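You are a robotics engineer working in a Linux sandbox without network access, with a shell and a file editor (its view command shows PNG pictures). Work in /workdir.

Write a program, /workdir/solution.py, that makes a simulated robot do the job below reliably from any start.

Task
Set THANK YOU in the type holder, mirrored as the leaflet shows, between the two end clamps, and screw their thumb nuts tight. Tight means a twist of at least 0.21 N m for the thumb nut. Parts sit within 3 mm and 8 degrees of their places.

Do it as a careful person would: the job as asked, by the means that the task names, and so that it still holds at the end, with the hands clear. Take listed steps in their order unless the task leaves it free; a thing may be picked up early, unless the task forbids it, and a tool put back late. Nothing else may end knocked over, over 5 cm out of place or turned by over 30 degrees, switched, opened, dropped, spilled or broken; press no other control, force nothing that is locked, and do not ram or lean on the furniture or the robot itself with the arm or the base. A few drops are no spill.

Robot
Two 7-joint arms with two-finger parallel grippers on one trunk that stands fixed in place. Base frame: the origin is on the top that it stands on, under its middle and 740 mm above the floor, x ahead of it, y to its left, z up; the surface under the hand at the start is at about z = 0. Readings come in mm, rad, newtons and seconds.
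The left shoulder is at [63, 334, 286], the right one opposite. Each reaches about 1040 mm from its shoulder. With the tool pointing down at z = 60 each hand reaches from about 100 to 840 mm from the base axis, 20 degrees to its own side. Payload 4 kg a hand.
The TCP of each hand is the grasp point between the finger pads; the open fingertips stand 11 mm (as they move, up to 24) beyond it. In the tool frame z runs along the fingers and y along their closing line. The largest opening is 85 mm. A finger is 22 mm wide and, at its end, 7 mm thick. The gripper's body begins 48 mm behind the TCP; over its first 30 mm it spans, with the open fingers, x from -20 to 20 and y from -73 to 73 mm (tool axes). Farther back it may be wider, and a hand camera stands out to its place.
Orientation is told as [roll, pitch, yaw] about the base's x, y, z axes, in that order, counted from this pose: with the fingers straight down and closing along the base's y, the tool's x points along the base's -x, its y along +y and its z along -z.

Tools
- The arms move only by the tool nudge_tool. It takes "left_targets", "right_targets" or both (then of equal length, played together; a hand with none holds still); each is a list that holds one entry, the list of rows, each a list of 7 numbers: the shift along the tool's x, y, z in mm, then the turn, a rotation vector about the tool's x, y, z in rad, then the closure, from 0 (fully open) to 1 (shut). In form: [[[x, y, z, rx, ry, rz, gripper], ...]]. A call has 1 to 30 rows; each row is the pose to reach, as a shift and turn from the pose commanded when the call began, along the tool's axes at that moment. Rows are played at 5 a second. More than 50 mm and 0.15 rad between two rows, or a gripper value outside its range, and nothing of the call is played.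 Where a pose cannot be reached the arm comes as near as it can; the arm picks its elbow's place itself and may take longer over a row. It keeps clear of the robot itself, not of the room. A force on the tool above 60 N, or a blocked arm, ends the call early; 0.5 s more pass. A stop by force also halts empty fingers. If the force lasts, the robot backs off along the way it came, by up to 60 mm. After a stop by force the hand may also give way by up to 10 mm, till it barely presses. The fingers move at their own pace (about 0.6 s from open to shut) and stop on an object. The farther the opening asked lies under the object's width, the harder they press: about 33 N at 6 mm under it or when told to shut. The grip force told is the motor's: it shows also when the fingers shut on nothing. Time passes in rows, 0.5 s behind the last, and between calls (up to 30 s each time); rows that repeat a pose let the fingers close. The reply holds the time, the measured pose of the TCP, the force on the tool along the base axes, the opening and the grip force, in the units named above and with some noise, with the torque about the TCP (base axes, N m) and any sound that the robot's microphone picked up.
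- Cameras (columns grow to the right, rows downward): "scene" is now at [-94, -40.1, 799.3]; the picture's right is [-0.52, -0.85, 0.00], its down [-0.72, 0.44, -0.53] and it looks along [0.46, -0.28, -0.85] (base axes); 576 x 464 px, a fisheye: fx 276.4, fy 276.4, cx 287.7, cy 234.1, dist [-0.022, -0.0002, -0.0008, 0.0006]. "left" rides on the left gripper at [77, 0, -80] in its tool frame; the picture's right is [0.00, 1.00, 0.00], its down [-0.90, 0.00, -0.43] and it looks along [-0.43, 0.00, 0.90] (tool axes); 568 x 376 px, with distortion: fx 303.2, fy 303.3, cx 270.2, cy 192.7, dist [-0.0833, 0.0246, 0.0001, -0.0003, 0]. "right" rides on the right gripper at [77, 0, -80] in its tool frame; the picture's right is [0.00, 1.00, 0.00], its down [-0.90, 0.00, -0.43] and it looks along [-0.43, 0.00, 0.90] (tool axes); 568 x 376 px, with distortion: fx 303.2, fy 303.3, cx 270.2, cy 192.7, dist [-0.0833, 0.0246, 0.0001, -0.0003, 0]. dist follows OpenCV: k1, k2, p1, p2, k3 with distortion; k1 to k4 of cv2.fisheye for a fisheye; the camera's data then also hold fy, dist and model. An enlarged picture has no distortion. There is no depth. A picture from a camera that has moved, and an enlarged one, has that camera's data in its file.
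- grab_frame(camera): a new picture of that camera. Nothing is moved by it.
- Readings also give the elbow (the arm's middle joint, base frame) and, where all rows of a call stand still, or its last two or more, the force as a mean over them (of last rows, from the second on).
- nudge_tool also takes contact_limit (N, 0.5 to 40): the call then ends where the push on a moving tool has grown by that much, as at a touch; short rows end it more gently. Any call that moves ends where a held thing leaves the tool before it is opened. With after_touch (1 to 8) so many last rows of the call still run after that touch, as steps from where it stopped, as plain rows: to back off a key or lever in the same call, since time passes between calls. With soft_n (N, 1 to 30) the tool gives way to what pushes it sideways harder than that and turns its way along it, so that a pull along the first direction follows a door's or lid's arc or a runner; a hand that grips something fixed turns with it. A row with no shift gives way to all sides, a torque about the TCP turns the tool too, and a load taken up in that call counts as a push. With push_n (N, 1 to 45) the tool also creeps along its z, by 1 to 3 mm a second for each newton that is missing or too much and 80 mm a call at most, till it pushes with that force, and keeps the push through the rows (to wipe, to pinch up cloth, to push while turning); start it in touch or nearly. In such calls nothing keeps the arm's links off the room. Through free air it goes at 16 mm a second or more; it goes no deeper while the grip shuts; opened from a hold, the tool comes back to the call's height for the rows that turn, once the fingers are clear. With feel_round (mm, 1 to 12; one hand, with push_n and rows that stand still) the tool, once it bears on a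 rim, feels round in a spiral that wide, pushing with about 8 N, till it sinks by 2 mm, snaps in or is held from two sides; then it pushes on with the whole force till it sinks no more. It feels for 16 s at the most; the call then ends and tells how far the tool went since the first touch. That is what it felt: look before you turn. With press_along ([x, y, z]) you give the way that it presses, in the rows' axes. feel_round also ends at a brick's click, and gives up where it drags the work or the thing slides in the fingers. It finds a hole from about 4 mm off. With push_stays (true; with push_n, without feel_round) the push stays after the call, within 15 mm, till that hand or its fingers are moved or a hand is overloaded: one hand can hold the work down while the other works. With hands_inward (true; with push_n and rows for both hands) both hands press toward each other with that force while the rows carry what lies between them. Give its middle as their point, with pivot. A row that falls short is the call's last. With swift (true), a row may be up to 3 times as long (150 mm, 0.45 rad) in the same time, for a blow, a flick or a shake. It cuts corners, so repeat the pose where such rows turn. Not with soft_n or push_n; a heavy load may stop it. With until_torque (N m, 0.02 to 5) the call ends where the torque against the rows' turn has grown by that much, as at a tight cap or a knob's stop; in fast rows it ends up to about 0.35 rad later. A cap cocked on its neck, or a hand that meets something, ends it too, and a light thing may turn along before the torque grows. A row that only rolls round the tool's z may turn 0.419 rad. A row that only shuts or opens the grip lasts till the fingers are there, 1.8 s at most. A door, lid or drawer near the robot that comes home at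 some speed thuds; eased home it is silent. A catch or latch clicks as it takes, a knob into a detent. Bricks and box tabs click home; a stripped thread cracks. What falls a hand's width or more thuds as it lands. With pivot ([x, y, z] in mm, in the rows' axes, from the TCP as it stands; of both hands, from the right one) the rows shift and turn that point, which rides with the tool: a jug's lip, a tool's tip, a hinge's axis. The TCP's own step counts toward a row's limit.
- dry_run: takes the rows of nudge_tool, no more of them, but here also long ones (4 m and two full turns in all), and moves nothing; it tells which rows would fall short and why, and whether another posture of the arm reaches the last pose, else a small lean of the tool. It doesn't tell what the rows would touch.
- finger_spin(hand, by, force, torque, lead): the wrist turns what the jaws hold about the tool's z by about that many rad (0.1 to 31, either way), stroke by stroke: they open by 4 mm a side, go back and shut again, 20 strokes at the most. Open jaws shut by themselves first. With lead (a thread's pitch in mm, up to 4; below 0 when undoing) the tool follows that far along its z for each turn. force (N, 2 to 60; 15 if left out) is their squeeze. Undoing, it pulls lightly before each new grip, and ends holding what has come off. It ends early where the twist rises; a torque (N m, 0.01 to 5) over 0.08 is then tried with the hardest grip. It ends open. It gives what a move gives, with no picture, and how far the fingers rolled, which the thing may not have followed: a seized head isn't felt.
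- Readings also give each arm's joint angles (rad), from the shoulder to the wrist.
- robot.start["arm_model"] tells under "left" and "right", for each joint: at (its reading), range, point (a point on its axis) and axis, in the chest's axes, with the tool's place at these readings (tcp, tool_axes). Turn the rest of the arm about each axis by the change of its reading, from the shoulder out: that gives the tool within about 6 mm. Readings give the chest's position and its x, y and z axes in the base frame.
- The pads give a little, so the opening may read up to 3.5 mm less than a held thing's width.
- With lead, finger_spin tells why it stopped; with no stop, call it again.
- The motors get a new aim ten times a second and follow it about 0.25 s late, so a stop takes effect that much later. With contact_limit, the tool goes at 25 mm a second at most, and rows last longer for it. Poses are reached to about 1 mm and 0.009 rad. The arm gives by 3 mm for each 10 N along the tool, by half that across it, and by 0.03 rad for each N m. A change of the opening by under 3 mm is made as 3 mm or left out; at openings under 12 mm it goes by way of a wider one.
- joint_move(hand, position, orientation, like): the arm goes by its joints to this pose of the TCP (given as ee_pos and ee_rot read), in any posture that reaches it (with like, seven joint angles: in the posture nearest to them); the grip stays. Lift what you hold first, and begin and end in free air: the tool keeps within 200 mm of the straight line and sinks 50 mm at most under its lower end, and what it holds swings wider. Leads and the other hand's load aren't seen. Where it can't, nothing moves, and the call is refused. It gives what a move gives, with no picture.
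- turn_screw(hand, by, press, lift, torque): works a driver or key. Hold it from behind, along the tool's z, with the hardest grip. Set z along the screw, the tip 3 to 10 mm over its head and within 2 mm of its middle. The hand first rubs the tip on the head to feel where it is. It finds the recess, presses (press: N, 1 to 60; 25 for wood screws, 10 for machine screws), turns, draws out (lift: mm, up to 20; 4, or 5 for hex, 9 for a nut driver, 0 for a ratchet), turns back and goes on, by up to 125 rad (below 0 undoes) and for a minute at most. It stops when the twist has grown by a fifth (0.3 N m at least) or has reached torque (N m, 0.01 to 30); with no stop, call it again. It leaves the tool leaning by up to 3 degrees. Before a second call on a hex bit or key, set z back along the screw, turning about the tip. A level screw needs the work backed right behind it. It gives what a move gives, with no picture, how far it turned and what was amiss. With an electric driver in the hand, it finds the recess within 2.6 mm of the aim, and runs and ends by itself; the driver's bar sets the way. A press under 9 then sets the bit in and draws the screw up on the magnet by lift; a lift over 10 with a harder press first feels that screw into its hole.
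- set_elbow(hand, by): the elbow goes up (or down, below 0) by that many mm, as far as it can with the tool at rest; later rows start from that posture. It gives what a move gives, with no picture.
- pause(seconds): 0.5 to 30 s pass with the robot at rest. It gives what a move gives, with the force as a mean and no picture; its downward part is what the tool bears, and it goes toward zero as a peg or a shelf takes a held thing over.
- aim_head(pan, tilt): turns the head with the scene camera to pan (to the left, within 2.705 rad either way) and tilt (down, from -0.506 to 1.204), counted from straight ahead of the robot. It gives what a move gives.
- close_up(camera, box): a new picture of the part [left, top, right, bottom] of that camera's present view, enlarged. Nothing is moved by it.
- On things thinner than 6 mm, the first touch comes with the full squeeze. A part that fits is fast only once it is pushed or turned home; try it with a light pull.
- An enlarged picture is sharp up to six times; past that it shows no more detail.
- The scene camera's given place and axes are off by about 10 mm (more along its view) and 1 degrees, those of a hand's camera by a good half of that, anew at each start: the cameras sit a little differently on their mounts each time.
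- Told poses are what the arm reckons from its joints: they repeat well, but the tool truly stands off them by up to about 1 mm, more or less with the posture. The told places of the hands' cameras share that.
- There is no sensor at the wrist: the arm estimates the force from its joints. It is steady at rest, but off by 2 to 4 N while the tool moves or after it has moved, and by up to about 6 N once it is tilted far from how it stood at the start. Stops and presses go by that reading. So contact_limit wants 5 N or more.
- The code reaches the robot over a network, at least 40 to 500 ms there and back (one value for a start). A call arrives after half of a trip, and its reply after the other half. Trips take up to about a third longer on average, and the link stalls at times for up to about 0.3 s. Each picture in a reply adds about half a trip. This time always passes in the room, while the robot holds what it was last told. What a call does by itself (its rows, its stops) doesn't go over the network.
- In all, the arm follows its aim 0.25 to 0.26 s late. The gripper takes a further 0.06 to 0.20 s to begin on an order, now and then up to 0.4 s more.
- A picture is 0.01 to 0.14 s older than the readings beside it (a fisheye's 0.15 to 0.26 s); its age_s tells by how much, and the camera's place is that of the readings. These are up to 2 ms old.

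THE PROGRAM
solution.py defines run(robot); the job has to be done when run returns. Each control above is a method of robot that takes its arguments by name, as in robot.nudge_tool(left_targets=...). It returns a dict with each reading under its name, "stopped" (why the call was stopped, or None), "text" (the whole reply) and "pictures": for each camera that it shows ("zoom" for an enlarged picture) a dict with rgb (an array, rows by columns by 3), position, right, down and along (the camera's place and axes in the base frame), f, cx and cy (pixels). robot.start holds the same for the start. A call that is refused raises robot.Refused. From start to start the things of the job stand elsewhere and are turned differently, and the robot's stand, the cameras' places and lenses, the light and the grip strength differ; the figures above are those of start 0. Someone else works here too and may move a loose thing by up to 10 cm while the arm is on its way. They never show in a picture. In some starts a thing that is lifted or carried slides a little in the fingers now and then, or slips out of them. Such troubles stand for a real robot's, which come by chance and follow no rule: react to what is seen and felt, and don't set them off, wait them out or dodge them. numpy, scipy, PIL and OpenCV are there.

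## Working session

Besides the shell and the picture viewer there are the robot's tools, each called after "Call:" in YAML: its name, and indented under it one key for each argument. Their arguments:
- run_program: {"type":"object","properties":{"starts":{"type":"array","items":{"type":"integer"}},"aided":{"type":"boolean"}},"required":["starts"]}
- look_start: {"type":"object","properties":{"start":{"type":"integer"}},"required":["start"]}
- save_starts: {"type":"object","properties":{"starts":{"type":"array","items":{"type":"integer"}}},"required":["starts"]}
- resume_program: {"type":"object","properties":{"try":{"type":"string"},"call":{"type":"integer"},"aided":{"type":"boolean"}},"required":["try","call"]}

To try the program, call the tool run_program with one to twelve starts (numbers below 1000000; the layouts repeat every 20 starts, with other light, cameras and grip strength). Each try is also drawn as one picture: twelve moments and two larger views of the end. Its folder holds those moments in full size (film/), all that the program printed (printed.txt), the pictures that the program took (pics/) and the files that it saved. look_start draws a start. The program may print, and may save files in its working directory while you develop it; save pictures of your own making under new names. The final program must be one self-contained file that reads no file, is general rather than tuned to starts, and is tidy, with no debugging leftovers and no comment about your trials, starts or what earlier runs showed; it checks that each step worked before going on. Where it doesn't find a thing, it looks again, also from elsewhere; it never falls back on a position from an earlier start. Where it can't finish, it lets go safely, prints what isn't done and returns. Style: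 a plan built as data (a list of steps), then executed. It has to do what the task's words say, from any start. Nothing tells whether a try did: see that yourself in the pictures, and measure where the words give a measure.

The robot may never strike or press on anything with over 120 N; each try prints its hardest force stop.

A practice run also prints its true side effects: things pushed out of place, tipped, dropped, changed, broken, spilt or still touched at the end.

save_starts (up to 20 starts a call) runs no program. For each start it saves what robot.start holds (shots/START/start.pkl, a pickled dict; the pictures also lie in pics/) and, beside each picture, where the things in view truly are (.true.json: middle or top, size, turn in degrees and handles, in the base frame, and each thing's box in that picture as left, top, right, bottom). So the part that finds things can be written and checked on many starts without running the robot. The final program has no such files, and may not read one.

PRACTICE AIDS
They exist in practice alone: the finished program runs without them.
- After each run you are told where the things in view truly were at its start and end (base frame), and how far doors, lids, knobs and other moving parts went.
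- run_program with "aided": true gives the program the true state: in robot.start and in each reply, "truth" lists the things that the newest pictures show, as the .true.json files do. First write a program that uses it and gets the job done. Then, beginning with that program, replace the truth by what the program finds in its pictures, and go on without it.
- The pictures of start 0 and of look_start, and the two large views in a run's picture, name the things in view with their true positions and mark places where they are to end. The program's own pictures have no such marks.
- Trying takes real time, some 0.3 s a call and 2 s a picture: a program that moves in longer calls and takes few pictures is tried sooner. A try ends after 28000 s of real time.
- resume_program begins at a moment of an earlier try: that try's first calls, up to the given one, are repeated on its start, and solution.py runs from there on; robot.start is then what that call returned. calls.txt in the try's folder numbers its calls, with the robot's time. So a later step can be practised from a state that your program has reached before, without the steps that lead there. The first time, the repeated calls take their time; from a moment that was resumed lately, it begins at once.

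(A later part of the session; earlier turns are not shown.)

View /workdir/tmp/m.png

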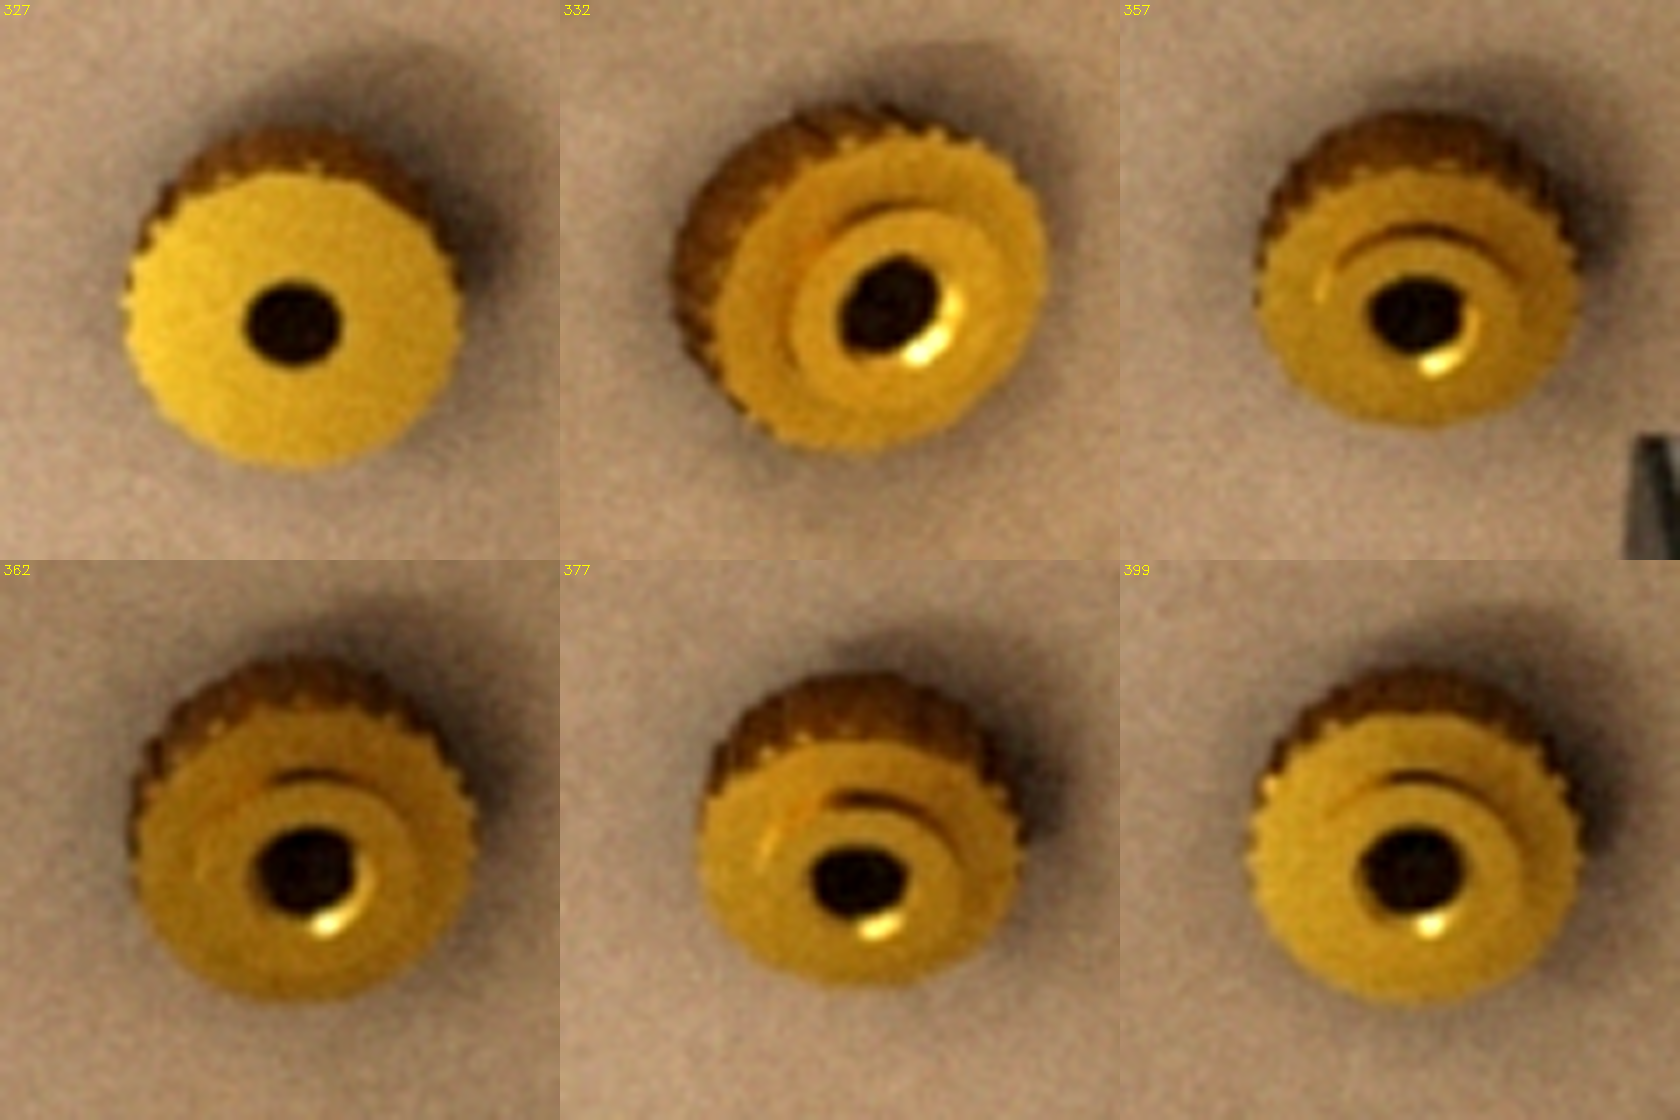

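```bash
cd /workdir && wc -l src/*.py && cat src/a_head.py src/b_vision.py
```

```text
  248 src/a_head.py
  269 src/b_vision.py
  242 src/c_arm.py
  256 src/d_room.py
  422 src/e_job.py
   80 src/z_debug.py
 1517 total
"""Sets THANK YOU in the type holder, between the end clamps, and screws the thumb nuts tight.

Lengths are in mm and angles in rad.  A frame is a 4 x 4 matrix; a pose is (x, y, z, yaw, pitch).
The holder's frame has x to the right as seen from the red rail, and y from the red rail to the
grey one.  A part's frame lies in its underside: under the middle of a block, with y toward the
top of its letter, and under the hole of a nut or clamp, with x from a clamp's bar to its tab.
The hand's frame lies in the TCP, with z toward the wrist, y along the closing line and the camera
on the side of -x.
"""
import itertools
from contextlib import suppress
from dataclasses import dataclass
from functools import cache

import cv2
import numpy as np
from numpy import pi
from numpy.linalg import inv, norm
from scipy.ndimage import gaussian_filter1d
from scipy.optimize import least_squares
from scipy.spatial.transform import Rotation

# ---------------------------------------------------------------------------------- the job

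PLATE_TOP, RAIL_TOP, STUD_TOP = 12.0, 22.0, 34.5
STUD_X, ROW_Y = 100.0, 28.4
COLUMNS = [-48.7 + 24.2 * k for k in range(5)]
THREAD_LEAD, TORQUE = 1.25, 0.35


@dataclass(frozen=True)
class Step:
    action: str
    kind: str
    place: tuple  # x, y, z and yaw in the holder's frame

    def __str__(self):
        return f"{self.action} the {self.kind} at x {self.place[0]:.0f}, y {self.place[1]:.0f}"


PLAN = [
    Step("hang", "clamp", (-STUD_X, 0, PLATE_TOP, pi)),
    Step("hang", "clamp", (STUD_X, 0, PLATE_TOP, 0)),
    *[Step("set", kind, (x, y, PLATE_TOP, 0))
      for y, row in ((ROW_Y, ("K", "N", "A", "H", "T")), (-ROW_Y, ("heart", "U", "O", "Y", "heart")))
      for x, kind in zip(COLUMNS, row)],
    Step("screw", "nut", (-STUD_X, 0, RAIL_TOP, 0)),
    Step("screw", "nut", (STUD_X, 0, RAIL_TOP, 0)),
]


class Setback(Exception):
    """A step did not work, and may be tried again."""


# ---------------------------------------------------------------------------------- geometry

def frame(x=0.0, y=0.0, z=0.0, yaw=0.0, pitch=0.0):
    """The frame of a pose, or the frames of arrays of them."""
    c, s, cp, sp = np.cos(yaw), np.sin(yaw), np.cos(pitch), np.sin(pitch)
    cells = np.broadcast_arrays(c * cp, -s, c * sp, x, s * cp, c, s * sp, y, -sp, 0, cp, z, 0, 0, 0, 1)
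    return np.stack(cells, -1).reshape(cells[0].shape + (4, 4)).astype(float)


def rigid(shift, rotation):
    result = np.eye(4)
    result[:3, :3], result[:3, 3] = rotation, shift
    return result


def twist(vector):
    """The frame of a shift and a rotation vector."""
    return rigid(vector[:3], cv2.Rodrigues(np.asarray(vector[3:6], float))[0])


def untwist(matrix):
    return np.r_[matrix[:3, 3], Rotation.from_matrix(matrix[:3, :3]).as_rotvec()]


def pose_of(matrix):
    yaw = np.arctan2(-matrix[0, 1], matrix[1, 1])
    return np.r_[matrix[:3, 3], yaw, np.arctan2(-matrix[2, 0], matrix[2, 2])]


def apply(matrix, points):
    return np.asarray(points, float) @ matrix[:3, :3].T + matrix[:3, 3]


def wrap(angle, period=2 * pi):
    return (angle + period / 2) % period - period / 2


def grid(xs, ys, z=0.0):
    x, y = np.meshgrid(xs, ys)
    return np.stack([x, y, np.full(x.shape, z)], -1)


def apart(a, b):
    """The distance between two frames as seen from above."""
    return norm(a[:2, 3] - b[:2, 3])


@dataclass
class Solid:
    """A box with rounded edges; with two sizes of zero, a rod."""
    place: np.ndarray
    half: tuple
    radius: float = 0.0

    def distance(self, points):
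        beyond = np.abs((points - self.place[:3, 3]) @ self.place[:3, :3]) - self.half
        return norm(np.maximum(beyond, 0), axis=-1) + np.minimum(beyond.max(-1), 0) - self.radius


def rod(start, end, radius):
    start, end = np.asarray(start, float), np.asarray(end, float)
    dx, dy, dz = end - start
    place = frame(*(start + end) / 2, np.arctan2(dy, dx), np.arctan2(np.hypot(dx, dy), dz))
    return Solid(place, (0, 0, norm(end - start) / 2), radius)


def clearance(balls, solids):
    """The least gap between balls (x, y, z, radius) and solids."""
    return min(((s.distance(balls[..., :3]) - balls[..., 3]).min() for s in solids), default=np.inf)


# ---------------------------------------------------------------------------------- the parts

# Colour weights that are higher inside an outline than outside; ANY takes any change of colour.
INK, BLUE, RED, GREY, ANY = (0, -1, 0), (-1, 0, 1), (1, -1, 0), (-0.5, 0, 1), (0, 0, 0)


def arc(x, y, radius, start, end, count=7):
    angles = np.radians(np.linspace(start, end, count))
    return list(zip(x + radius * np.cos(angles), y + radius * np.sin(angles)))


def both_sides(right_half):
    return right_half + [(-x, y) for x, y in reversed(right_half)]


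def edge_points(lines, top, foot, colour, spacing=1.0):
    """Rows of x, y, outward normal, top height, foot height and colour weights along polylines.

    The inside lies to the left of a line.  Where the face under an edge is turned to the camera,
    the outline is seen at the foot; with a foot of nan such an edge is left out.
    """
    rows = []
    for line in lines:
        for a, b in itertools.pairwise(np.array(line, float)):
            length = norm(b - a)
            if length > 0.3:
                along, count = (b - a) / length, max(1, round(length / spacing) - 1)
                for offset in (np.arange(count) - (count - 1) / 2) * length / (count + 1):
                    rows.append([*((a + b) / 2 + offset * along), along[1], -along[0], top, foot, *colour])
    return np.array(rows)


def closed(polygons):
    return [polygon + polygon[:1] for polygon in polygons]


@dataclass
class Shape:
    family: str
    polygons: list  # the figure that is seen from above
    height: float
    edges: np.ndarray
    boxes: list  # x of the middle, half length and half width of what it fills
    holds: list  # x and yaw of the hand, width between the fingers, and whether it can be put in so
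    tip_height: float  # of the fingertips over its underside
    symmetry: int = 1


def block(*polygons, family="letter", symmetry=1):
    feet = edge_points([[(11.35, -15), (11.35, 15)], [(-11.35, 15), (-11.35, -15)]], np.nan, 0, ANY, 2)
    edges = np.vstack([edge_points(closed(polygons), 28.6, 26.3, INK), feet])
    holds = [(0, 0, 32, True), (0, pi, 32, True), (0, pi / 2, 24, False), (0, -pi / 2, 24, False)]
    return Shape(family, polygons, 28.6, edges, [(0, 12, 16)], holds, 13.5, symmetry)


def stadium(radius):
    return both_sides(arc(0, -3, radius, -90, 0) + arc(0, 3, radius, 0, 90))


CLAMP = [[(-39, -44), (-25, -44), (-25, -13), (18, -13), (18, 13), (-25, 13), (-25, 44), (-39, 44)]]
NUT = [arc(0, 0, 14.3, 0, 360, 37)]
SHAPES = {
    "T": block(both_sides([(2, -13), (2, 9), (10, 9), (10, 13)])),
    "H": block(both_sides([(6, -2), (6, -13), (10, -13), (10, 13), (6, 13), (6, 2)]), symmetry=2),
    "A": block(both_sides([(4.1, -7), (5.8, -13), (10, -13), (2.65, 13)]),
               [(0, 7.1), (2.9, -3), (-2.9, -3)]),
    "N": block([(-10, -13), (-5.2, -13), (6, 5.4), (6, -13), (10, -13), (10, 13), (5.2, 13),
                (-6, -5.4), (-6, 13), (-10, 13)], symmetry=2),
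    "K": block([(-10, -13), (-5.15, -13), (2.85, -0.65), (6, -3.9), (6, -13), (10, -13), (10, 13),
                (6, 13), (6, 2.3), (-4.35, 13), (-10, 13), (-0.25, 2.65)]),
    "Y": block(both_sides([(2, -13), (2, -1.3), (10, 13), (5.4, 13), (0, 3.2)])),
    "O": block(stadium(10), stadium(6)[::-1], symmetry=2),
    "U": block(both_sides(arc(0, -3, 10, -90, 0) + [(10, 13), (6, 13)] + arc(0, -3, 6, 0, -90))),
    "heart": block(both_sides([(0, -10.3)] + arc(4.8, 3.9, 5.25, -40, 156, 11)), family="heart"),
    "clamp": Shape("clamp", CLAMP, 10.0,
                   np.vstack([edge_points(closed(CLAMP), 9.8, np.nan, BLUE, 2),
                              edge_points([arc(0, 0, 4.6, 360, 0, 25)], 10, 10, ANY)]),
                   [(-32, 7, 44), (-3.5, 21.5, 13)],
                   [(0, 0, 26, True), (0, pi, 26, True), (-10.5, pi / 2, 57, False), (-10.5, -pi / 2, 57, False)],
                   2.5),
    "nut": Shape("nut", NUT, 14.0, edge_points(NUT + [arc(0, 0, 4.3, 360, 0, 37)], 14, 14, ANY, 3),
                 [(0, 13, 13)], [(0, k * pi / 4, 28.5, True) for k in range(8)], 3.5, 40),
}

PLATE_CORNERS = [[(s * x, s * y) for x, y in corner] for s in (1, -1) for corner in (
    [(84, -55.4), (124, -55.4), (124, -16)], [(124, 16), (124, 55.4), (84, 55.4)])]
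HOLDER_EDGES = np.vstack([
    edge_points(PLATE_CORNERS, 11.6, np.nan, GREY, 3),
    edge_points([[(-77, -55.1), (77, -55.1)], [(77, -44.75), (-77, -44.75)]], 20.5, np.nan, RED, 3),
    edge_points([[(77.8, -53.4), (77.8, -46.2)], [(-77.8, -46.2), (-77.8, -53.4)]], RAIL_TOP, np.nan, RED),
])


@dataclass(eq=False)
class Part:
    kind: str
    place: np.ndarray
    seen_from: float = 0.0  # the distance of the camera that saw it

    @property
    def shape(self):
        return SHAPES[self.kind]

    @property
    def top(self):
        return apply(self.place, (0, 0, self.shape.height))

    def corners(self):
        """Points on the edges of its top and its underside."""
        return apply(self.place, [(x + u * a, v * b, z) for x, a, b in self.shape.boxes
                                  for u in (-1, 0, 1) for v in (-1, 0, 1) for z in (3, self.shape.height)])

    def overlaps(self, other):
        return apart(self.place, other.place) < 70 and min(
            solid.distance(a.top - (0, 0, a.shape.height - 5)) for a, b in ((self, other), (other, self))
            for solid in b.solids()) < 9

    def solids(self):
        half = self.shape.height / 2
        return [Solid(self.place @ frame(x, 0, half), (a, b, half)) for x, a, b in self.shape.boxes]


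# ---------------------------------------------------------------------------------- seeing

class View:
    """A picture with its camera; the mount takes the told frame of the camera to the true one."""

    def __init__(self, picture, mount):
        axes = np.array([picture[name] for name in ("right", "down", "along")], float).T
        self.told = rigid(picture["position"], Rotation.from_matrix(axes).as_matrix())
        self.camera = self.told @ mount
        self.picture = picture
        self.rgb = np.asarray(picture["rgb"], np.float32)

    @property
    def eye(self):
        return self.camera[:3, 3]

    def pixels(self, points):
        lens, local = self.picture, apply(inv(self.camera), points)
        across = np.maximum(norm(local[..., :2], axis=-1), 1e-9)
        angle = np.arctan2(across, local[..., 2])
        if lens.get("model") == "fisheye":
            radius = angle * np.polyval([*lens["dist"][3::-1], 1], angle ** 2)
        else:
            radius = np.tan(np.minimum(angle, 1.2))
            if "dist" in lens:
                radius = radius * np.polyval([*lens["dist"][1::-1], 1], radius ** 2)
        focal = np.array([lens["f"], lens.get("fy", lens["f"])])
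        return local[..., :2] * (radius / across)[..., None] * focal + [lens["cx"], lens["cy"]]

    def colours(self, points):
        """The colours at a 2-D array of points; nan outside the picture."""
        pixels = self.pixels(points).astype(np.float32)
        return cv2.remap(self.rgb, pixels, None, cv2.INTER_LINEAR, borderValue=(np.nan,) * 3)

    def footprint(self, base):
        """The least and greatest x and y, in the frame base, of the table that is in the picture."""
        points = grid(np.arange(-700, 701, 20), np.arange(-400, 401, 20), 15)
        inside = points[np.isfinite(self.colours(apply(base, points))[..., 0])][:, :2]
        return (inside.min(0) - 20, inside.max(0) + 20) if len(inside) else (np.zeros(2), np.zeros(2))


def seen_height(view, edges, place):
    """The height at which each edge point shows in the outline: its foot where it faces the camera."""
    facing = ((apply(inv(place), view.eye)[:2] - edges[:, :2]) * edges[:, 2:4]).sum(1) > 0
    return np.where(facing, edges[:, 5], edges[:, 4])


def trace(view, edges, place, reach):
    """Looks across each edge point for its step in colour.

    Returns rows of x, y, normal and height of the point, and the ray to the step in the camera's frame.
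    """
    xy, normal, weights, height = edges[:, :2], edges[:, 2:4], edges[:, 6:], seen_height(view, edges, place)
    points, across = np.c_[xy, np.nan_to_num(height)], np.c_[normal, np.zeros(len(xy))]
    offsets = np.linspace(-1.3, 1.3, 41) * reach
    spacing = offsets[1] - offsets[0]
    pixel = norm(view.eye - place[:3, 3]) / view.picture["f"]
    blur = max(spacing, 0.6 * pixel)
    profiles = view.colours(apply(place, points[:, None] + offsets[:, None] * across[:, None]))
    slopes = -gaussian_filter1d(profiles, blur / spacing, axis=1, order=1, mode="nearest") * blur / spacing
    steps = np.where(weights.any(1, keepdims=True), (slopes * weights[:, None]).sum(-1), norm(slopes, axis=-1))
    steps = np.nan_to_num(steps)
    peaks = (steps[:, 1:-1] > steps[:, :-2]) & (steps[:, 1:-1] >= steps[:, 2:])
    best = 1 + (peaks * steps[:, 1:-1] * np.exp(-(offsets[1:-1] / reach) ** 2)).argmax(1)
    before, peak, after = (steps[np.arange(len(best)), best + k] for k in (-1, 0, 1))
    found = (peak > 2) & (peak > before) & (peak >= after) & np.isfinite(height)
    shift = offsets[best] + spacing * (after - before) / np.maximum(2 * (2 * peak - before - after), 1e-6)
    rays = apply(inv(view.camera) @ place, points + shift[:, None] * across)
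    return np.c_[xy, normal, height, rays][found]


def misfit(traced, camera, place):
    """How far outside its edge each traced ray meets the thing."""
    local = inv(place) @ camera
    eye, rays = local[:3, 3], traced[:, 5:] @ local[:3, :3].T
    hits = eye[:2] + rays[:, :2] * ((traced[:, 4] - eye[2]) / rays[:, 2])[:, None]
    return ((hits - traced[:, :2]) * traced[:, 2:4]).sum(1)


def solve(misfits, start, spread, noise):
    """Robust least squares for values that lie about spread from zero, and a swelling of the outline."""
    spread = np.r_[spread, 0.3]

    def residuals(scaled):
        values = scaled * spread
        errors = (misfits(values[:-1]) - values[-1]) / noise
        return np.r_[np.sign(errors) * np.sqrt(np.log1p(errors ** 2)), scaled]

    return least_squares(residuals, np.r_[start, 0] / spread, method="lm", max_nfev=400).x[:-1] * spread[:-1]


def fit(view, edges, guess, spread, reaches, turn=0.0):
    """Lays the edges on the picture.  Returns their frame, the share that agrees, and the traced rows.

    The spread tells how far the guess may be off, along and about its axes turned by turn.
    """
    centre = frame(z=np.nanmean(edges[:, 4]), yaw=turn)
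    pixel = norm(view.eye - guess[:3, 3]) / view.picture["f"]

    def place(values):
        return guess @ centre @ twist(values) @ inv(centre)

    values = np.zeros(6)
    for reach in reaches:
        traced = trace(view, edges, place(values), reach)
        values = solve(lambda v: misfit(traced, view.camera, place(v)), values, spread, reach / 4)
    agree = np.abs(misfit(traced, view.camera, place(values))) < max(0.5, 0.8 * pixel)
    return place(values), agree.sum() / np.isfinite(seen_height(view, edges, place(values))).sum(), traced


def log_ratio(rgb, above, below):
    return np.log((rgb[..., above] + 8) / (rgb[..., below] + 8))


def brassiness(rgb):
    """Brass is a deep yellow, unless it mirrors a lamp."""
    return np.minimum(log_ratio(rgb, 1, 2) + np.clip((rgb[..., 0] - 215) / 30, 0, 1.3), 1.4)


# For each family: its mark in a picture, the least contrast and likeness, the template's cell and half size.
FAMILIES = {
    "letter": (lambda rgb: -np.log(rgb[..., 1:].max(-1) + 20), 0.25, 0.8, 1.5, 13),
    "heart": (lambda rgb: log_ratio(rgb, 0, 1) - np.abs(log_ratio(rgb, 1, 2)) / 2, 0.3, 0.85, 1.5, 13),
    "clamp": (lambda rgb: np.minimum(log_ratio(rgb, 2, 0), 0.5), 0.3, 0.65, 3.0, 21),
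    "nut": (brassiness, 0.4, 0.65, 1.5, 13),
}


@cache
def templates(family):
    """The kinds and yaws of a family's templates, with their figures and the cells that count."""
    cell, half = FAMILIES[family][3:]
    size, fine = 2 * half + 1, 8

    def draw(polygons, yaw):
        canvas = np.zeros((size * fine, size * fine), np.float32)
        turned = [np.array(p) @ frame(yaw=yaw)[:2, :2].T * fine / cell + (size * fine - 1) / 2 for p in polygons]
        cv2.fillPoly(canvas, [np.round(p).astype(np.int32) for p in turned], 1)
        return cv2.GaussianBlur(cv2.resize(canvas, (size, size), interpolation=cv2.INTER_AREA), (0, 0), 0.6)

    labels, figures, supports = [], [], []
    for kind, shape in SHAPES.items():
        if shape.family == family:
            for yaw in np.arange(0, 2 * pi / shape.symmetry - 0.01, pi / 20):
                figure = draw(shape.polygons, yaw)
                if family in ("letter", "heart"):
                    support = draw([both_sides([(10.5, -14.5), (10.5, 14.5)])], yaw) > 0.5
                else:
                    support = cv2.dilate(figure, cv2.getStructuringElement(cv2.MORPH_ELLIPSE, (7, 7))) > 0.5
                    support &= draw([arc(0, 0, 6, 0, 360, 13)], 0) < 0.5
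                labels.append((kind, yaw))
                figures.append(figure.ravel())
                supports.append(support.ravel() / support.sum())
    return labels, np.array(figures, np.float32).T, np.array(supports, np.float32).T


def match(view, base, family):
    """The parts of a family that stand on the plane of the frame base, as (likeness, part), best first."""
    mark, least_contrast, least_likeness, cell, half = FAMILIES[family]
    labels, figures, supports = templates(family)
    height, size = SHAPES[labels[0][0]].height, 2 * half + 1
    low, high = view.footprint(base)
    if (high - low).min() < cell * size:
        return []
    points = grid(np.arange(low[0], high[0], cell / 2), np.arange(low[1], high[1], cell / 2), height)
    marks = mark(cv2.GaussianBlur(view.colours(apply(base, points)), (0, 0), 1))[::2, ::2]
    seen = np.isfinite(marks)
    marks = np.where(seen, marks - np.median(marks[seen]), 0).astype(np.float32)
    disc = cv2.getStructuringElement(cv2.MORPH_ELLIPSE, (half | 1, half | 1))
    standing_out = cv2.blur(marks - cv2.erode(marks, np.ones((size, size))), (half, half))
    likely = (standing_out > least_contrast / 2) & cv2.erode(seen.astype(np.uint8), disc).astype(bool)
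    if family == "letter":
        likely &= cv2.dilate(marks, disc) - cv2.erode(marks, disc) > least_contrast
    windows = np.lib.stride_tricks.sliding_window_view(np.pad(marks, half), (size, size))
    centred = figures - (figures * supports).sum(0)
    variance = (centred ** 2 * supports).sum(0)
    hits, cells = [], np.argwhere(likely)
    for chunk in np.array_split(cells, len(cells) // 4000 + 1):
        patches = windows[chunk[:, 0], chunk[:, 1]].reshape(len(chunk), size * size)
        contrast = patches @ (centred * supports) / variance
        scatter = np.maximum(patches ** 2 @ supports - (patches @ supports) ** 2, 1e-6)
        likeness = contrast * np.sqrt(variance / scatter) * (contrast > least_contrast)
        hits += [(row.max(), row.argmax(), *points[2 * i, 2 * j, :2])
                 for row, (i, j) in zip(likeness, chunk) if row.max() > least_likeness]
    found = []
    for likeness, index, x, y in sorted(hits, reverse=True):
        if all(np.hypot(x - u, y - v) > cell * half for _, _, u, v in found):
            found.append((likeness, index, x, y))
    parts = [(likeness, Part(labels[index][0], base @ frame(x, y, 0, labels[index][1])))
             for likeness, index, x, y in found]
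    return [(likeness, part) for likeness, part in parts if np.isfinite(view.colours(part.corners()[None])).all()]


def find_holder(view):
    """The holder's frame, roughly: a red rail of the right length with the grey plate beside it."""
    points = grid(np.arange(-100, 800, 2.0), np.arange(-700, 700, 2.0), RAIL_TOP - 3)
    red = np.nan_to_num(log_ratio(view.colours(points), 0, 1)) > 0.7
    count, labels = cv2.connectedComponents(red.astype(np.uint8))
    for label in range(1, count):
        spots = points[labels == label][:, :2]
        if len(spots) > 100:
            variances, axes = np.linalg.eigh(np.cov(spots.T))
            width, length = np.sqrt(12 * variances)
            if width < 30 and 125 < length < 185:
                for sign in (1, -1):
                    holder = frame(*spots.mean(0), 0, np.arctan2(*(sign * axes[::-1, 1]))) @ frame(y=50)
                    plate = view.colours(apply(holder, grid(np.arange(-70, 71, 5), np.arange(-30, 41, 5), 15)))
                    if np.median(np.abs(log_ratio(plate, 0, 2))) < 0.25:
                        return holder
    return None


def best_outline(view, base, mark, outside, inside, xs, ys, yaws):
    """The frame in which mark is highest at the points inside against the points outside."""
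    shifts = grid(xs, ys).reshape(-1, 1, 3)
    scores = []
    for yaw in yaws:
        inner, outer = (mark(view.colours(apply(base, shifts + apply(frame(yaw=yaw), points))))
                        for points in (inside, outside))
        scores.append(np.nan_to_num(inner - outer).mean(1))
    turn, shift = np.unravel_index(np.argmax(scores), np.shape(scores))
    return base @ frame(*shifts[shift, 0], yaws[turn]), np.max(scores)


def table_likeness(view, holder):
    """A function that is near 1 for the colours of the table round the holder, and near 0 for others."""
    around = view.colours(apply(holder, grid(np.arange(-300, 301, 5), np.arange(-200, 81, 5))))
    table = np.nanmedian(log_ratio(around, 0, 2))
    return lambda rgb: np.exp(-((log_ratio(rgb, 0, 2) - table) / (0.35 * table)) ** 2)


def find_leaflet(view, holder):
    """The frame at the middle of the foot of the leaflet's front sheet, and how well it stands out."""
    table = table_likeness(view, holder)

    def border(inset):
        up = np.arange(10, 100, 6.0)
        sides = [np.c_[np.full(len(up), s * (210 - inset)), up / 2, up * 0.87] for s in (1, -1)]
        return np.vstack([grid(np.arange(-200, 201, 10), [inset / 2], inset * 0.87)[0], *sides])

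    return best_outline(view, holder, lambda rgb: 1 - table(rgb), border(-7), border(7),
                        np.arange(-260, 261, 5), np.arange(70, 300, 4), np.radians(np.arange(-12, 13, 1.5)))


def find_wall(view, holder):
    """A frame on the table's far edge, with y toward the wall, and how well that edge stands out."""
    xs = np.arange(-650, 651, 10)
    return best_outline(view, holder, table_likeness(view, holder), grid(xs, [10])[0], grid(xs, [-10])[0],
                        [0], np.arange(280, 600, 4), np.radians(np.arange(-6, 7)))


# How far a camera may be off its told frame, and the holder off a first estimate.
HAND_MOUNT, SCENE_MOUNT = [8, 8, 8, 0.015, 0.015, 0.015], [10, 10, 15, 0.02, 0.02, 0.02]
FREE_ON_TABLE = [30, 30, 0.05, 0.001, 0.001, 0.05]


def calibrate(views, traces, holder, mount_spread, holder_spread):
    """The camera's mount and the holder's frame that agree best with the holder's traced edges."""
    def misfits(values):
        mount, place = twist(values[:6]), holder @ twist(values[6:])
        return np.concatenate([misfit(traced, view.told @ mount, place) / norm(view.eye - holder[:3, 3]) * 200
                               for view, traced in zip(views, traces)])

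    values = np.zeros(12)
    for noise in (10, 2, 0.4):
        values = solve(misfits, values, np.r_[mount_spread, holder_spread], noise)
    return twist(values[:6]), holder @ twist(values[6:]), np.median(np.abs(misfits(values)))
```

```bash
cd /workdir && cat src/c_arm.py
```

```text
# ---------------------------------------------------------------------------------- the arms

TOOL_AXES = np.diag([-1.0, 1, -1, 1])
FULL_OPENING, WRIST, LINK, CAMERA = 85, 309.0, 48.0, (-77, 0, 80)
ROWS, STRIDE, TURN = 20, 45.0, 0.14
CARRY, HIGH = 92.0, 330.0  # heights of the TCP that clear the parts, and the leaflet
POST = [rod((0, 0, -40), (0, 0, 10), 42), rod((0, 0, 0), (0, 0, 70), 34), Solid(frame(-19, 0, 103), (91, 25, 9)),
        rod((-5, 0, 100), (-150, 0, 760), 22)]


def tip_depth(opening):
    """How far the fingertips stand beyond the TCP."""
    return 24 - 13 * (opening / FULL_OPENING) ** 3


@cache
def hand_balls(opening):
    """Balls (x, y, z, radius) that fill the hand, in its frame."""
    tip, half = -tip_depth(opening), opening / 2
    side = [(x, half + 3.5, tip + 3.5, 3.5) for x in (-7.5, 0, 7.5)]
    side += [(x, half + 6, tip + z, 6) for x in (-5, 5) for z in (13, 24)]
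    side += [(0, half + 12, tip + 42, 15), (0, 53, 63, 20), (0, 22, 63, 20), (-50, 22, 160, 28)]
    middle = [(0, 0, z, 46) for z in (115, 165, 215, 265)] + [(32, 0, 110, 30), (-50, 0, 110, 28), (-85, 0, 95, 26)]
    return np.array(side + [(x, -y, z, radius) for x, y, z, radius in side] + middle, float)


def place_balls(poses, balls):
    """The balls of a hand at each of the poses."""
    frames = frame(*np.reshape(poses, (-1, 5)).T)
    centres = balls[:, :3] @ frames[:, :3, :3].transpose(0, 2, 1) + frames[:, None, :3, 3]
    return np.concatenate([centres, np.broadcast_to(balls[:, 3:], centres.shape[:2] + (1,))], -1)


def subdivide(poses, stride):
    """Poses along the straight lines through the given ones, without the first."""
    path = []
    for a, b in itertools.pairwise(poses):
        count = int(max(norm((b - a)[:3]) / stride, norm((b - a)[3:]) / TURN)) + 1
        path += [a + (b - a) * k / count for k in range(1, count + 1)]


def travel(*poses):
    """The time that the way through the poses takes."""
    return sum(np.hypot(norm((b - a)[:3]) / 225, norm((b - a)[3:]) / 0.7) for a, b in itertools.pairwise(poses))


def above(pose, height=CARRY):
    """The pose drawn back along the fingers till the TCP is at that height."""
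    return pose_like(frame(*pose) @ frame(z=(height - pose[2]) / np.cos(pose[4])), pose)


def pose_like(matrix, near):
    """The pose of a frame, with the count of turns in its yaw as in another pose."""
    pose = pose_of(matrix)
    pose[3] = near[3] + wrap(pose[3] - near[3])
    return pose


class Arm:
    def __init__(self, robot, name):
        self.robot, self.name = robot, name
        start = robot.start
        model, chest = start["arm_model"][name], rigid(start["chest position"], np.array(start["chest axes"]).T)
        self.points, self.axes = apply(chest, model["point"]), np.array(model["axis"]) @ chest[:3, :3].T
        self.zero, self.limits = np.array(model["at"]), np.array(model["range"])
        self.limits[1, 0] = 0  # the upper arm is not to lean back
        self.home = chest @ rigid(model["tcp"], np.array(model["tool_axes"]).T) @ TOOL_AXES
        self.senses = np.sign([self.axes[0, 2], self.axes[6] @ self.home[:3, 2]])
        self.shoulder = np.r_[self.points[0, :2], self.points[1, 2]]
        self.column = rod((*self.shoulder[:2], 0), self.shoulder, 50)
        self.mount, self.holder = np.eye(4), None
        self.opening = FULL_OPENING
        self.read(start)

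    # Its geometry

    def polar(self, pose):
        """The wrist's bearing and radius from the shoulder, the TCP's height, the roll and the pitch.

        The roll is about how far the last joint stands from its middle.
        """
        x, y = pose[:2] + WRIST * np.sin(pose[4]) * np.array([np.cos(pose[3]), np.sin(pose[3])]) - self.shoulder[:2]
        return np.array([np.arctan2(y, x), np.hypot(x, y), pose[2], pose[3] - np.arctan2(y, x) - pi, pose[4]])

    def poses(self, polars):
        bearing, radius, z, roll, pitch = np.transpose(polars)
        yaw, lean = bearing + pi + roll, WRIST * np.sin(pitch)
        return np.stack([self.shoulder[0] + radius * np.cos(bearing) - lean * np.cos(yaw),
                         self.shoulder[1] + radius * np.sin(bearing) - lean * np.sin(yaw), z, yaw, pitch], -1)

    def arcs(self, polars):
        """Poses a row apart on the arcs through polar poses, without the first."""
        path = []
        for a, b in itertools.pairwise(polars):
            steps = np.diff(self.poses(np.linspace(a, b, 9)), axis=0) * 8
            count = int(max(norm(steps[:, :3], axis=1).max() / STRIDE, norm(steps[:, 3:], axis=1).max() / TURN)) + 1
            path.append(self.poses(np.linspace(a, b, count + 1)[1:]))
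        return np.vstack(path)

    def unwound(self, matrix, roll=0.0):
        """The pose of a frame, with the count of turns that leaves the roll near the given one."""
        return pose_like(matrix, (0, 0, 0, self.polar(pose_of(matrix))[0] + pi + roll))

    def strain(self, pose):
        """0 well inside the arm's range, and 1 at its end."""
        _, radius, z, roll, pitch = self.polar(pose)
        span = np.hypot(radius, z + WRIST * np.cos(pitch) - self.shoulder[2])
        return max(0, (310 - span) / 45, (span - 680) / 40, (abs(roll) - 2.6) / 0.38)

    def forward(self, joints):
        """The hand's frame, and a point and the axis of each joint."""
        moved, points, axes = np.eye(4), [], []
        for point, axis, angle in zip(self.points, self.axes, joints - self.zero):
            points.append(apply(moved, point))
            axes.append(moved[:3, :3] @ axis)
            turn = cv2.Rodrigues(axis * angle)[0]
            moved = moved @ rigid(point - turn @ point, turn)
        return moved @ self.home, np.array(points), np.array(axes)

    def toward(self, joints, target, elbow_free=False):
        """The joints after their least move toward a frame, and balls that fill the links."""
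        hand, points, axes = self.forward(joints)
        error = np.r_[(target - hand)[:3, 3] / 1000, cv2.Rodrigues(target[:3, :3] @ hand[:3, :3].T)[0].ravel()]
        jacobian = np.r_[np.cross(axes, hand[:3, 3] - points).T / 1000, axes.T] * [1, 1, elbow_free, 1, 1, 1, 1]
        change = jacobian.T @ np.linalg.solve(jacobian @ jacobian.T + 1e-5 * np.eye(6), error)
        centres = np.r_[np.linspace(points[1], points[3], 7)[1:], np.linspace(points[3], points[5], 6)[1:]]
        return joints + change / max(1, 2 * norm(change)), np.c_[centres, np.full(len(centres), LINK)]

    def posture(self, pose):
        """The joints for a pose with the elbow at its highest."""
        bearing, _, _, roll, _ = self.polar(pose)
        joints = np.array([self.senses[0] * bearing, 0.6, 0, 1.7, 0, 0.85, self.senses[1] * roll])
        for _ in range(8):
            joints, _ = self.toward(joints, frame(*pose))
        return joints

    def swivel(self, joints):
        """How far the elbow is turned from its highest place, round the line from shoulder to wrist."""
        shoulder, elbow, wrist = self.forward(joints)[1][[1, 3, 5]]
        normal = np.cross(elbow - shoulder, wrist - shoulder)
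        return np.arcsin(min(1, abs(normal[2]) / norm(normal) * norm(wrist - shoulder) / norm((wrist - shoulder)[:2])))

    def spare(self, joints):
        return np.minimum(joints - self.limits[:, 0], self.limits[:, 1] - joints)

    def follow(self, joints, path, elbow_free=False):
        """For each pose of a path, the joints, and balls that fill the links."""
        postures, links = [], []
        for target in frame(*path.T):
            for _ in range(2):
                joints, balls = self.toward(joints, target, elbow_free)
            postures.append(joints)
            links.append(balls)
        return np.array(postures), np.array(links)

    def solids(self, pose=None):
        """What the arm fills now, or would fill at a pose."""
        hand, points, _ = self.forward(self.joints if pose is None else self.posture(pose))
        return [rod(points[1], points[3], LINK), rod(points[3], points[5], LINK),
                *(Solid(hand @ frame(*ball[:3]), (0, 0, 0), ball[3]) for ball in hand_balls(round(self.width)))]

    # Its controls

    def read(self, reply, aim=None):
        """Takes in a reply.  Rows count from the commanded frame, which is kept track of as aim."""
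        self.joints = np.array(reply[f"{self.name}_joint angles"])
        self.width = reply[f"{self.name}_width"]
        self.hand = rigid(reply[f"{self.name}_ee_pos"],
                          Rotation.from_euler("xyz", reply[f"{self.name}_ee_rot"]).as_matrix())
        error = np.full(6, np.inf) if aim is None else untwist(inv(aim) @ self.hand)
        if norm(error[:3]) > 3 or norm(error[3:]) > 0.03:
            self.aim, self.sureness = self.hand, 1
        else:
            self.sureness = min(self.sureness + 1, 6)
            self.aim = aim @ twist(error / self.sureness)
        self.pose = self.unwound(self.aim, self.senses[1] * self.joints[6])

    def rows(self, poses):
        origin = inv(self.aim @ TOOL_AXES)
        return [[*map(float, untwist(origin @ frame(*pose) @ TOOL_AXES)), float(1 - self.opening / FULL_OPENING)]
                for pose in poses]

    def nudge(self, rows, aim=None, **options):
        """Plays the rows.  Returns why they were not played to their end, or None."""
        reply = self.robot.nudge_tool(**{f"{self.name}_targets": [rows]}, **options)
        hindrance = reply["stopped"] or ("out of reach" if "out of reach" in reply["text"] else None)
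        self.read(reply, None if hindrance else aim)
        return hindrance

    def stay(self, count=1, **options):
        return self.nudge([[0, 0, 0, 0, 0, 0, float(1 - self.opening / FULL_OPENING)]] * count,
                          None if options else self.aim, **options)

    def play(self, path, **options):
        return self.nudge(self.rows(path), frame(*path[-1]), **options)

    def move(self, *poses, stride=STRIDE, **options):
        """Goes through the poses on straight lines.  Returns why it ended early, or None."""
        path = subdivide([self.pose, *poses], stride)
        for stretch in np.array_split(path, (len(path) - 1) // ROWS + 1):
            hindrance = self.play(stretch, **options)
            if hindrance:
                return hindrance
        return None

    def go(self, *poses):
        hindrance = self.move(*poses)
        if hindrance:
            raise Setback(f"the {self.name} arm did not get through: {hindrance}")

    def feel(self, *poses):
        """Goes slowly.  Returns whether it got there without being stopped by a touch."""
        return not self.move(*poses, stride=4, contact_limit=14)

    def set_opening(self, opening):
        self.opening = opening
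        self.stay()

    def would_pass(self, path):
        reply = self.robot.dry_run(**{f"{self.name}_targets": [self.rows(path)]})
        return "fall short" not in reply["text"]

    def raise_elbow(self):
        self.read(self.robot.set_elbow(hand=self.name, by=300), self.aim)

    def unfold(self, pose):
        """Goes by its joints into the plain posture for an upright pose."""
        self.read(self.robot.joint_move(hand=self.name, position=pose[:3].tolist(),
                                        orientation=[0, 0, float(wrap(pose[3]))], like=self.posture(pose).tolist()))

    def spin(self):
        """Turns what is between the fingers down its thread.  Returns whether it came tight."""
        reply = self.robot.finger_spin(hand=self.name, by=31, lead=THREAD_LEAD, torque=TORQUE)
        self.read(reply)
        self.opening = min(self.width, FULL_OPENING)
        return "torque asked" in (reply["stopped"] or "")

    def look(self):
        return View(self.robot.grab_frame(camera=self.name)["pictures"][self.name], self.mount)
```

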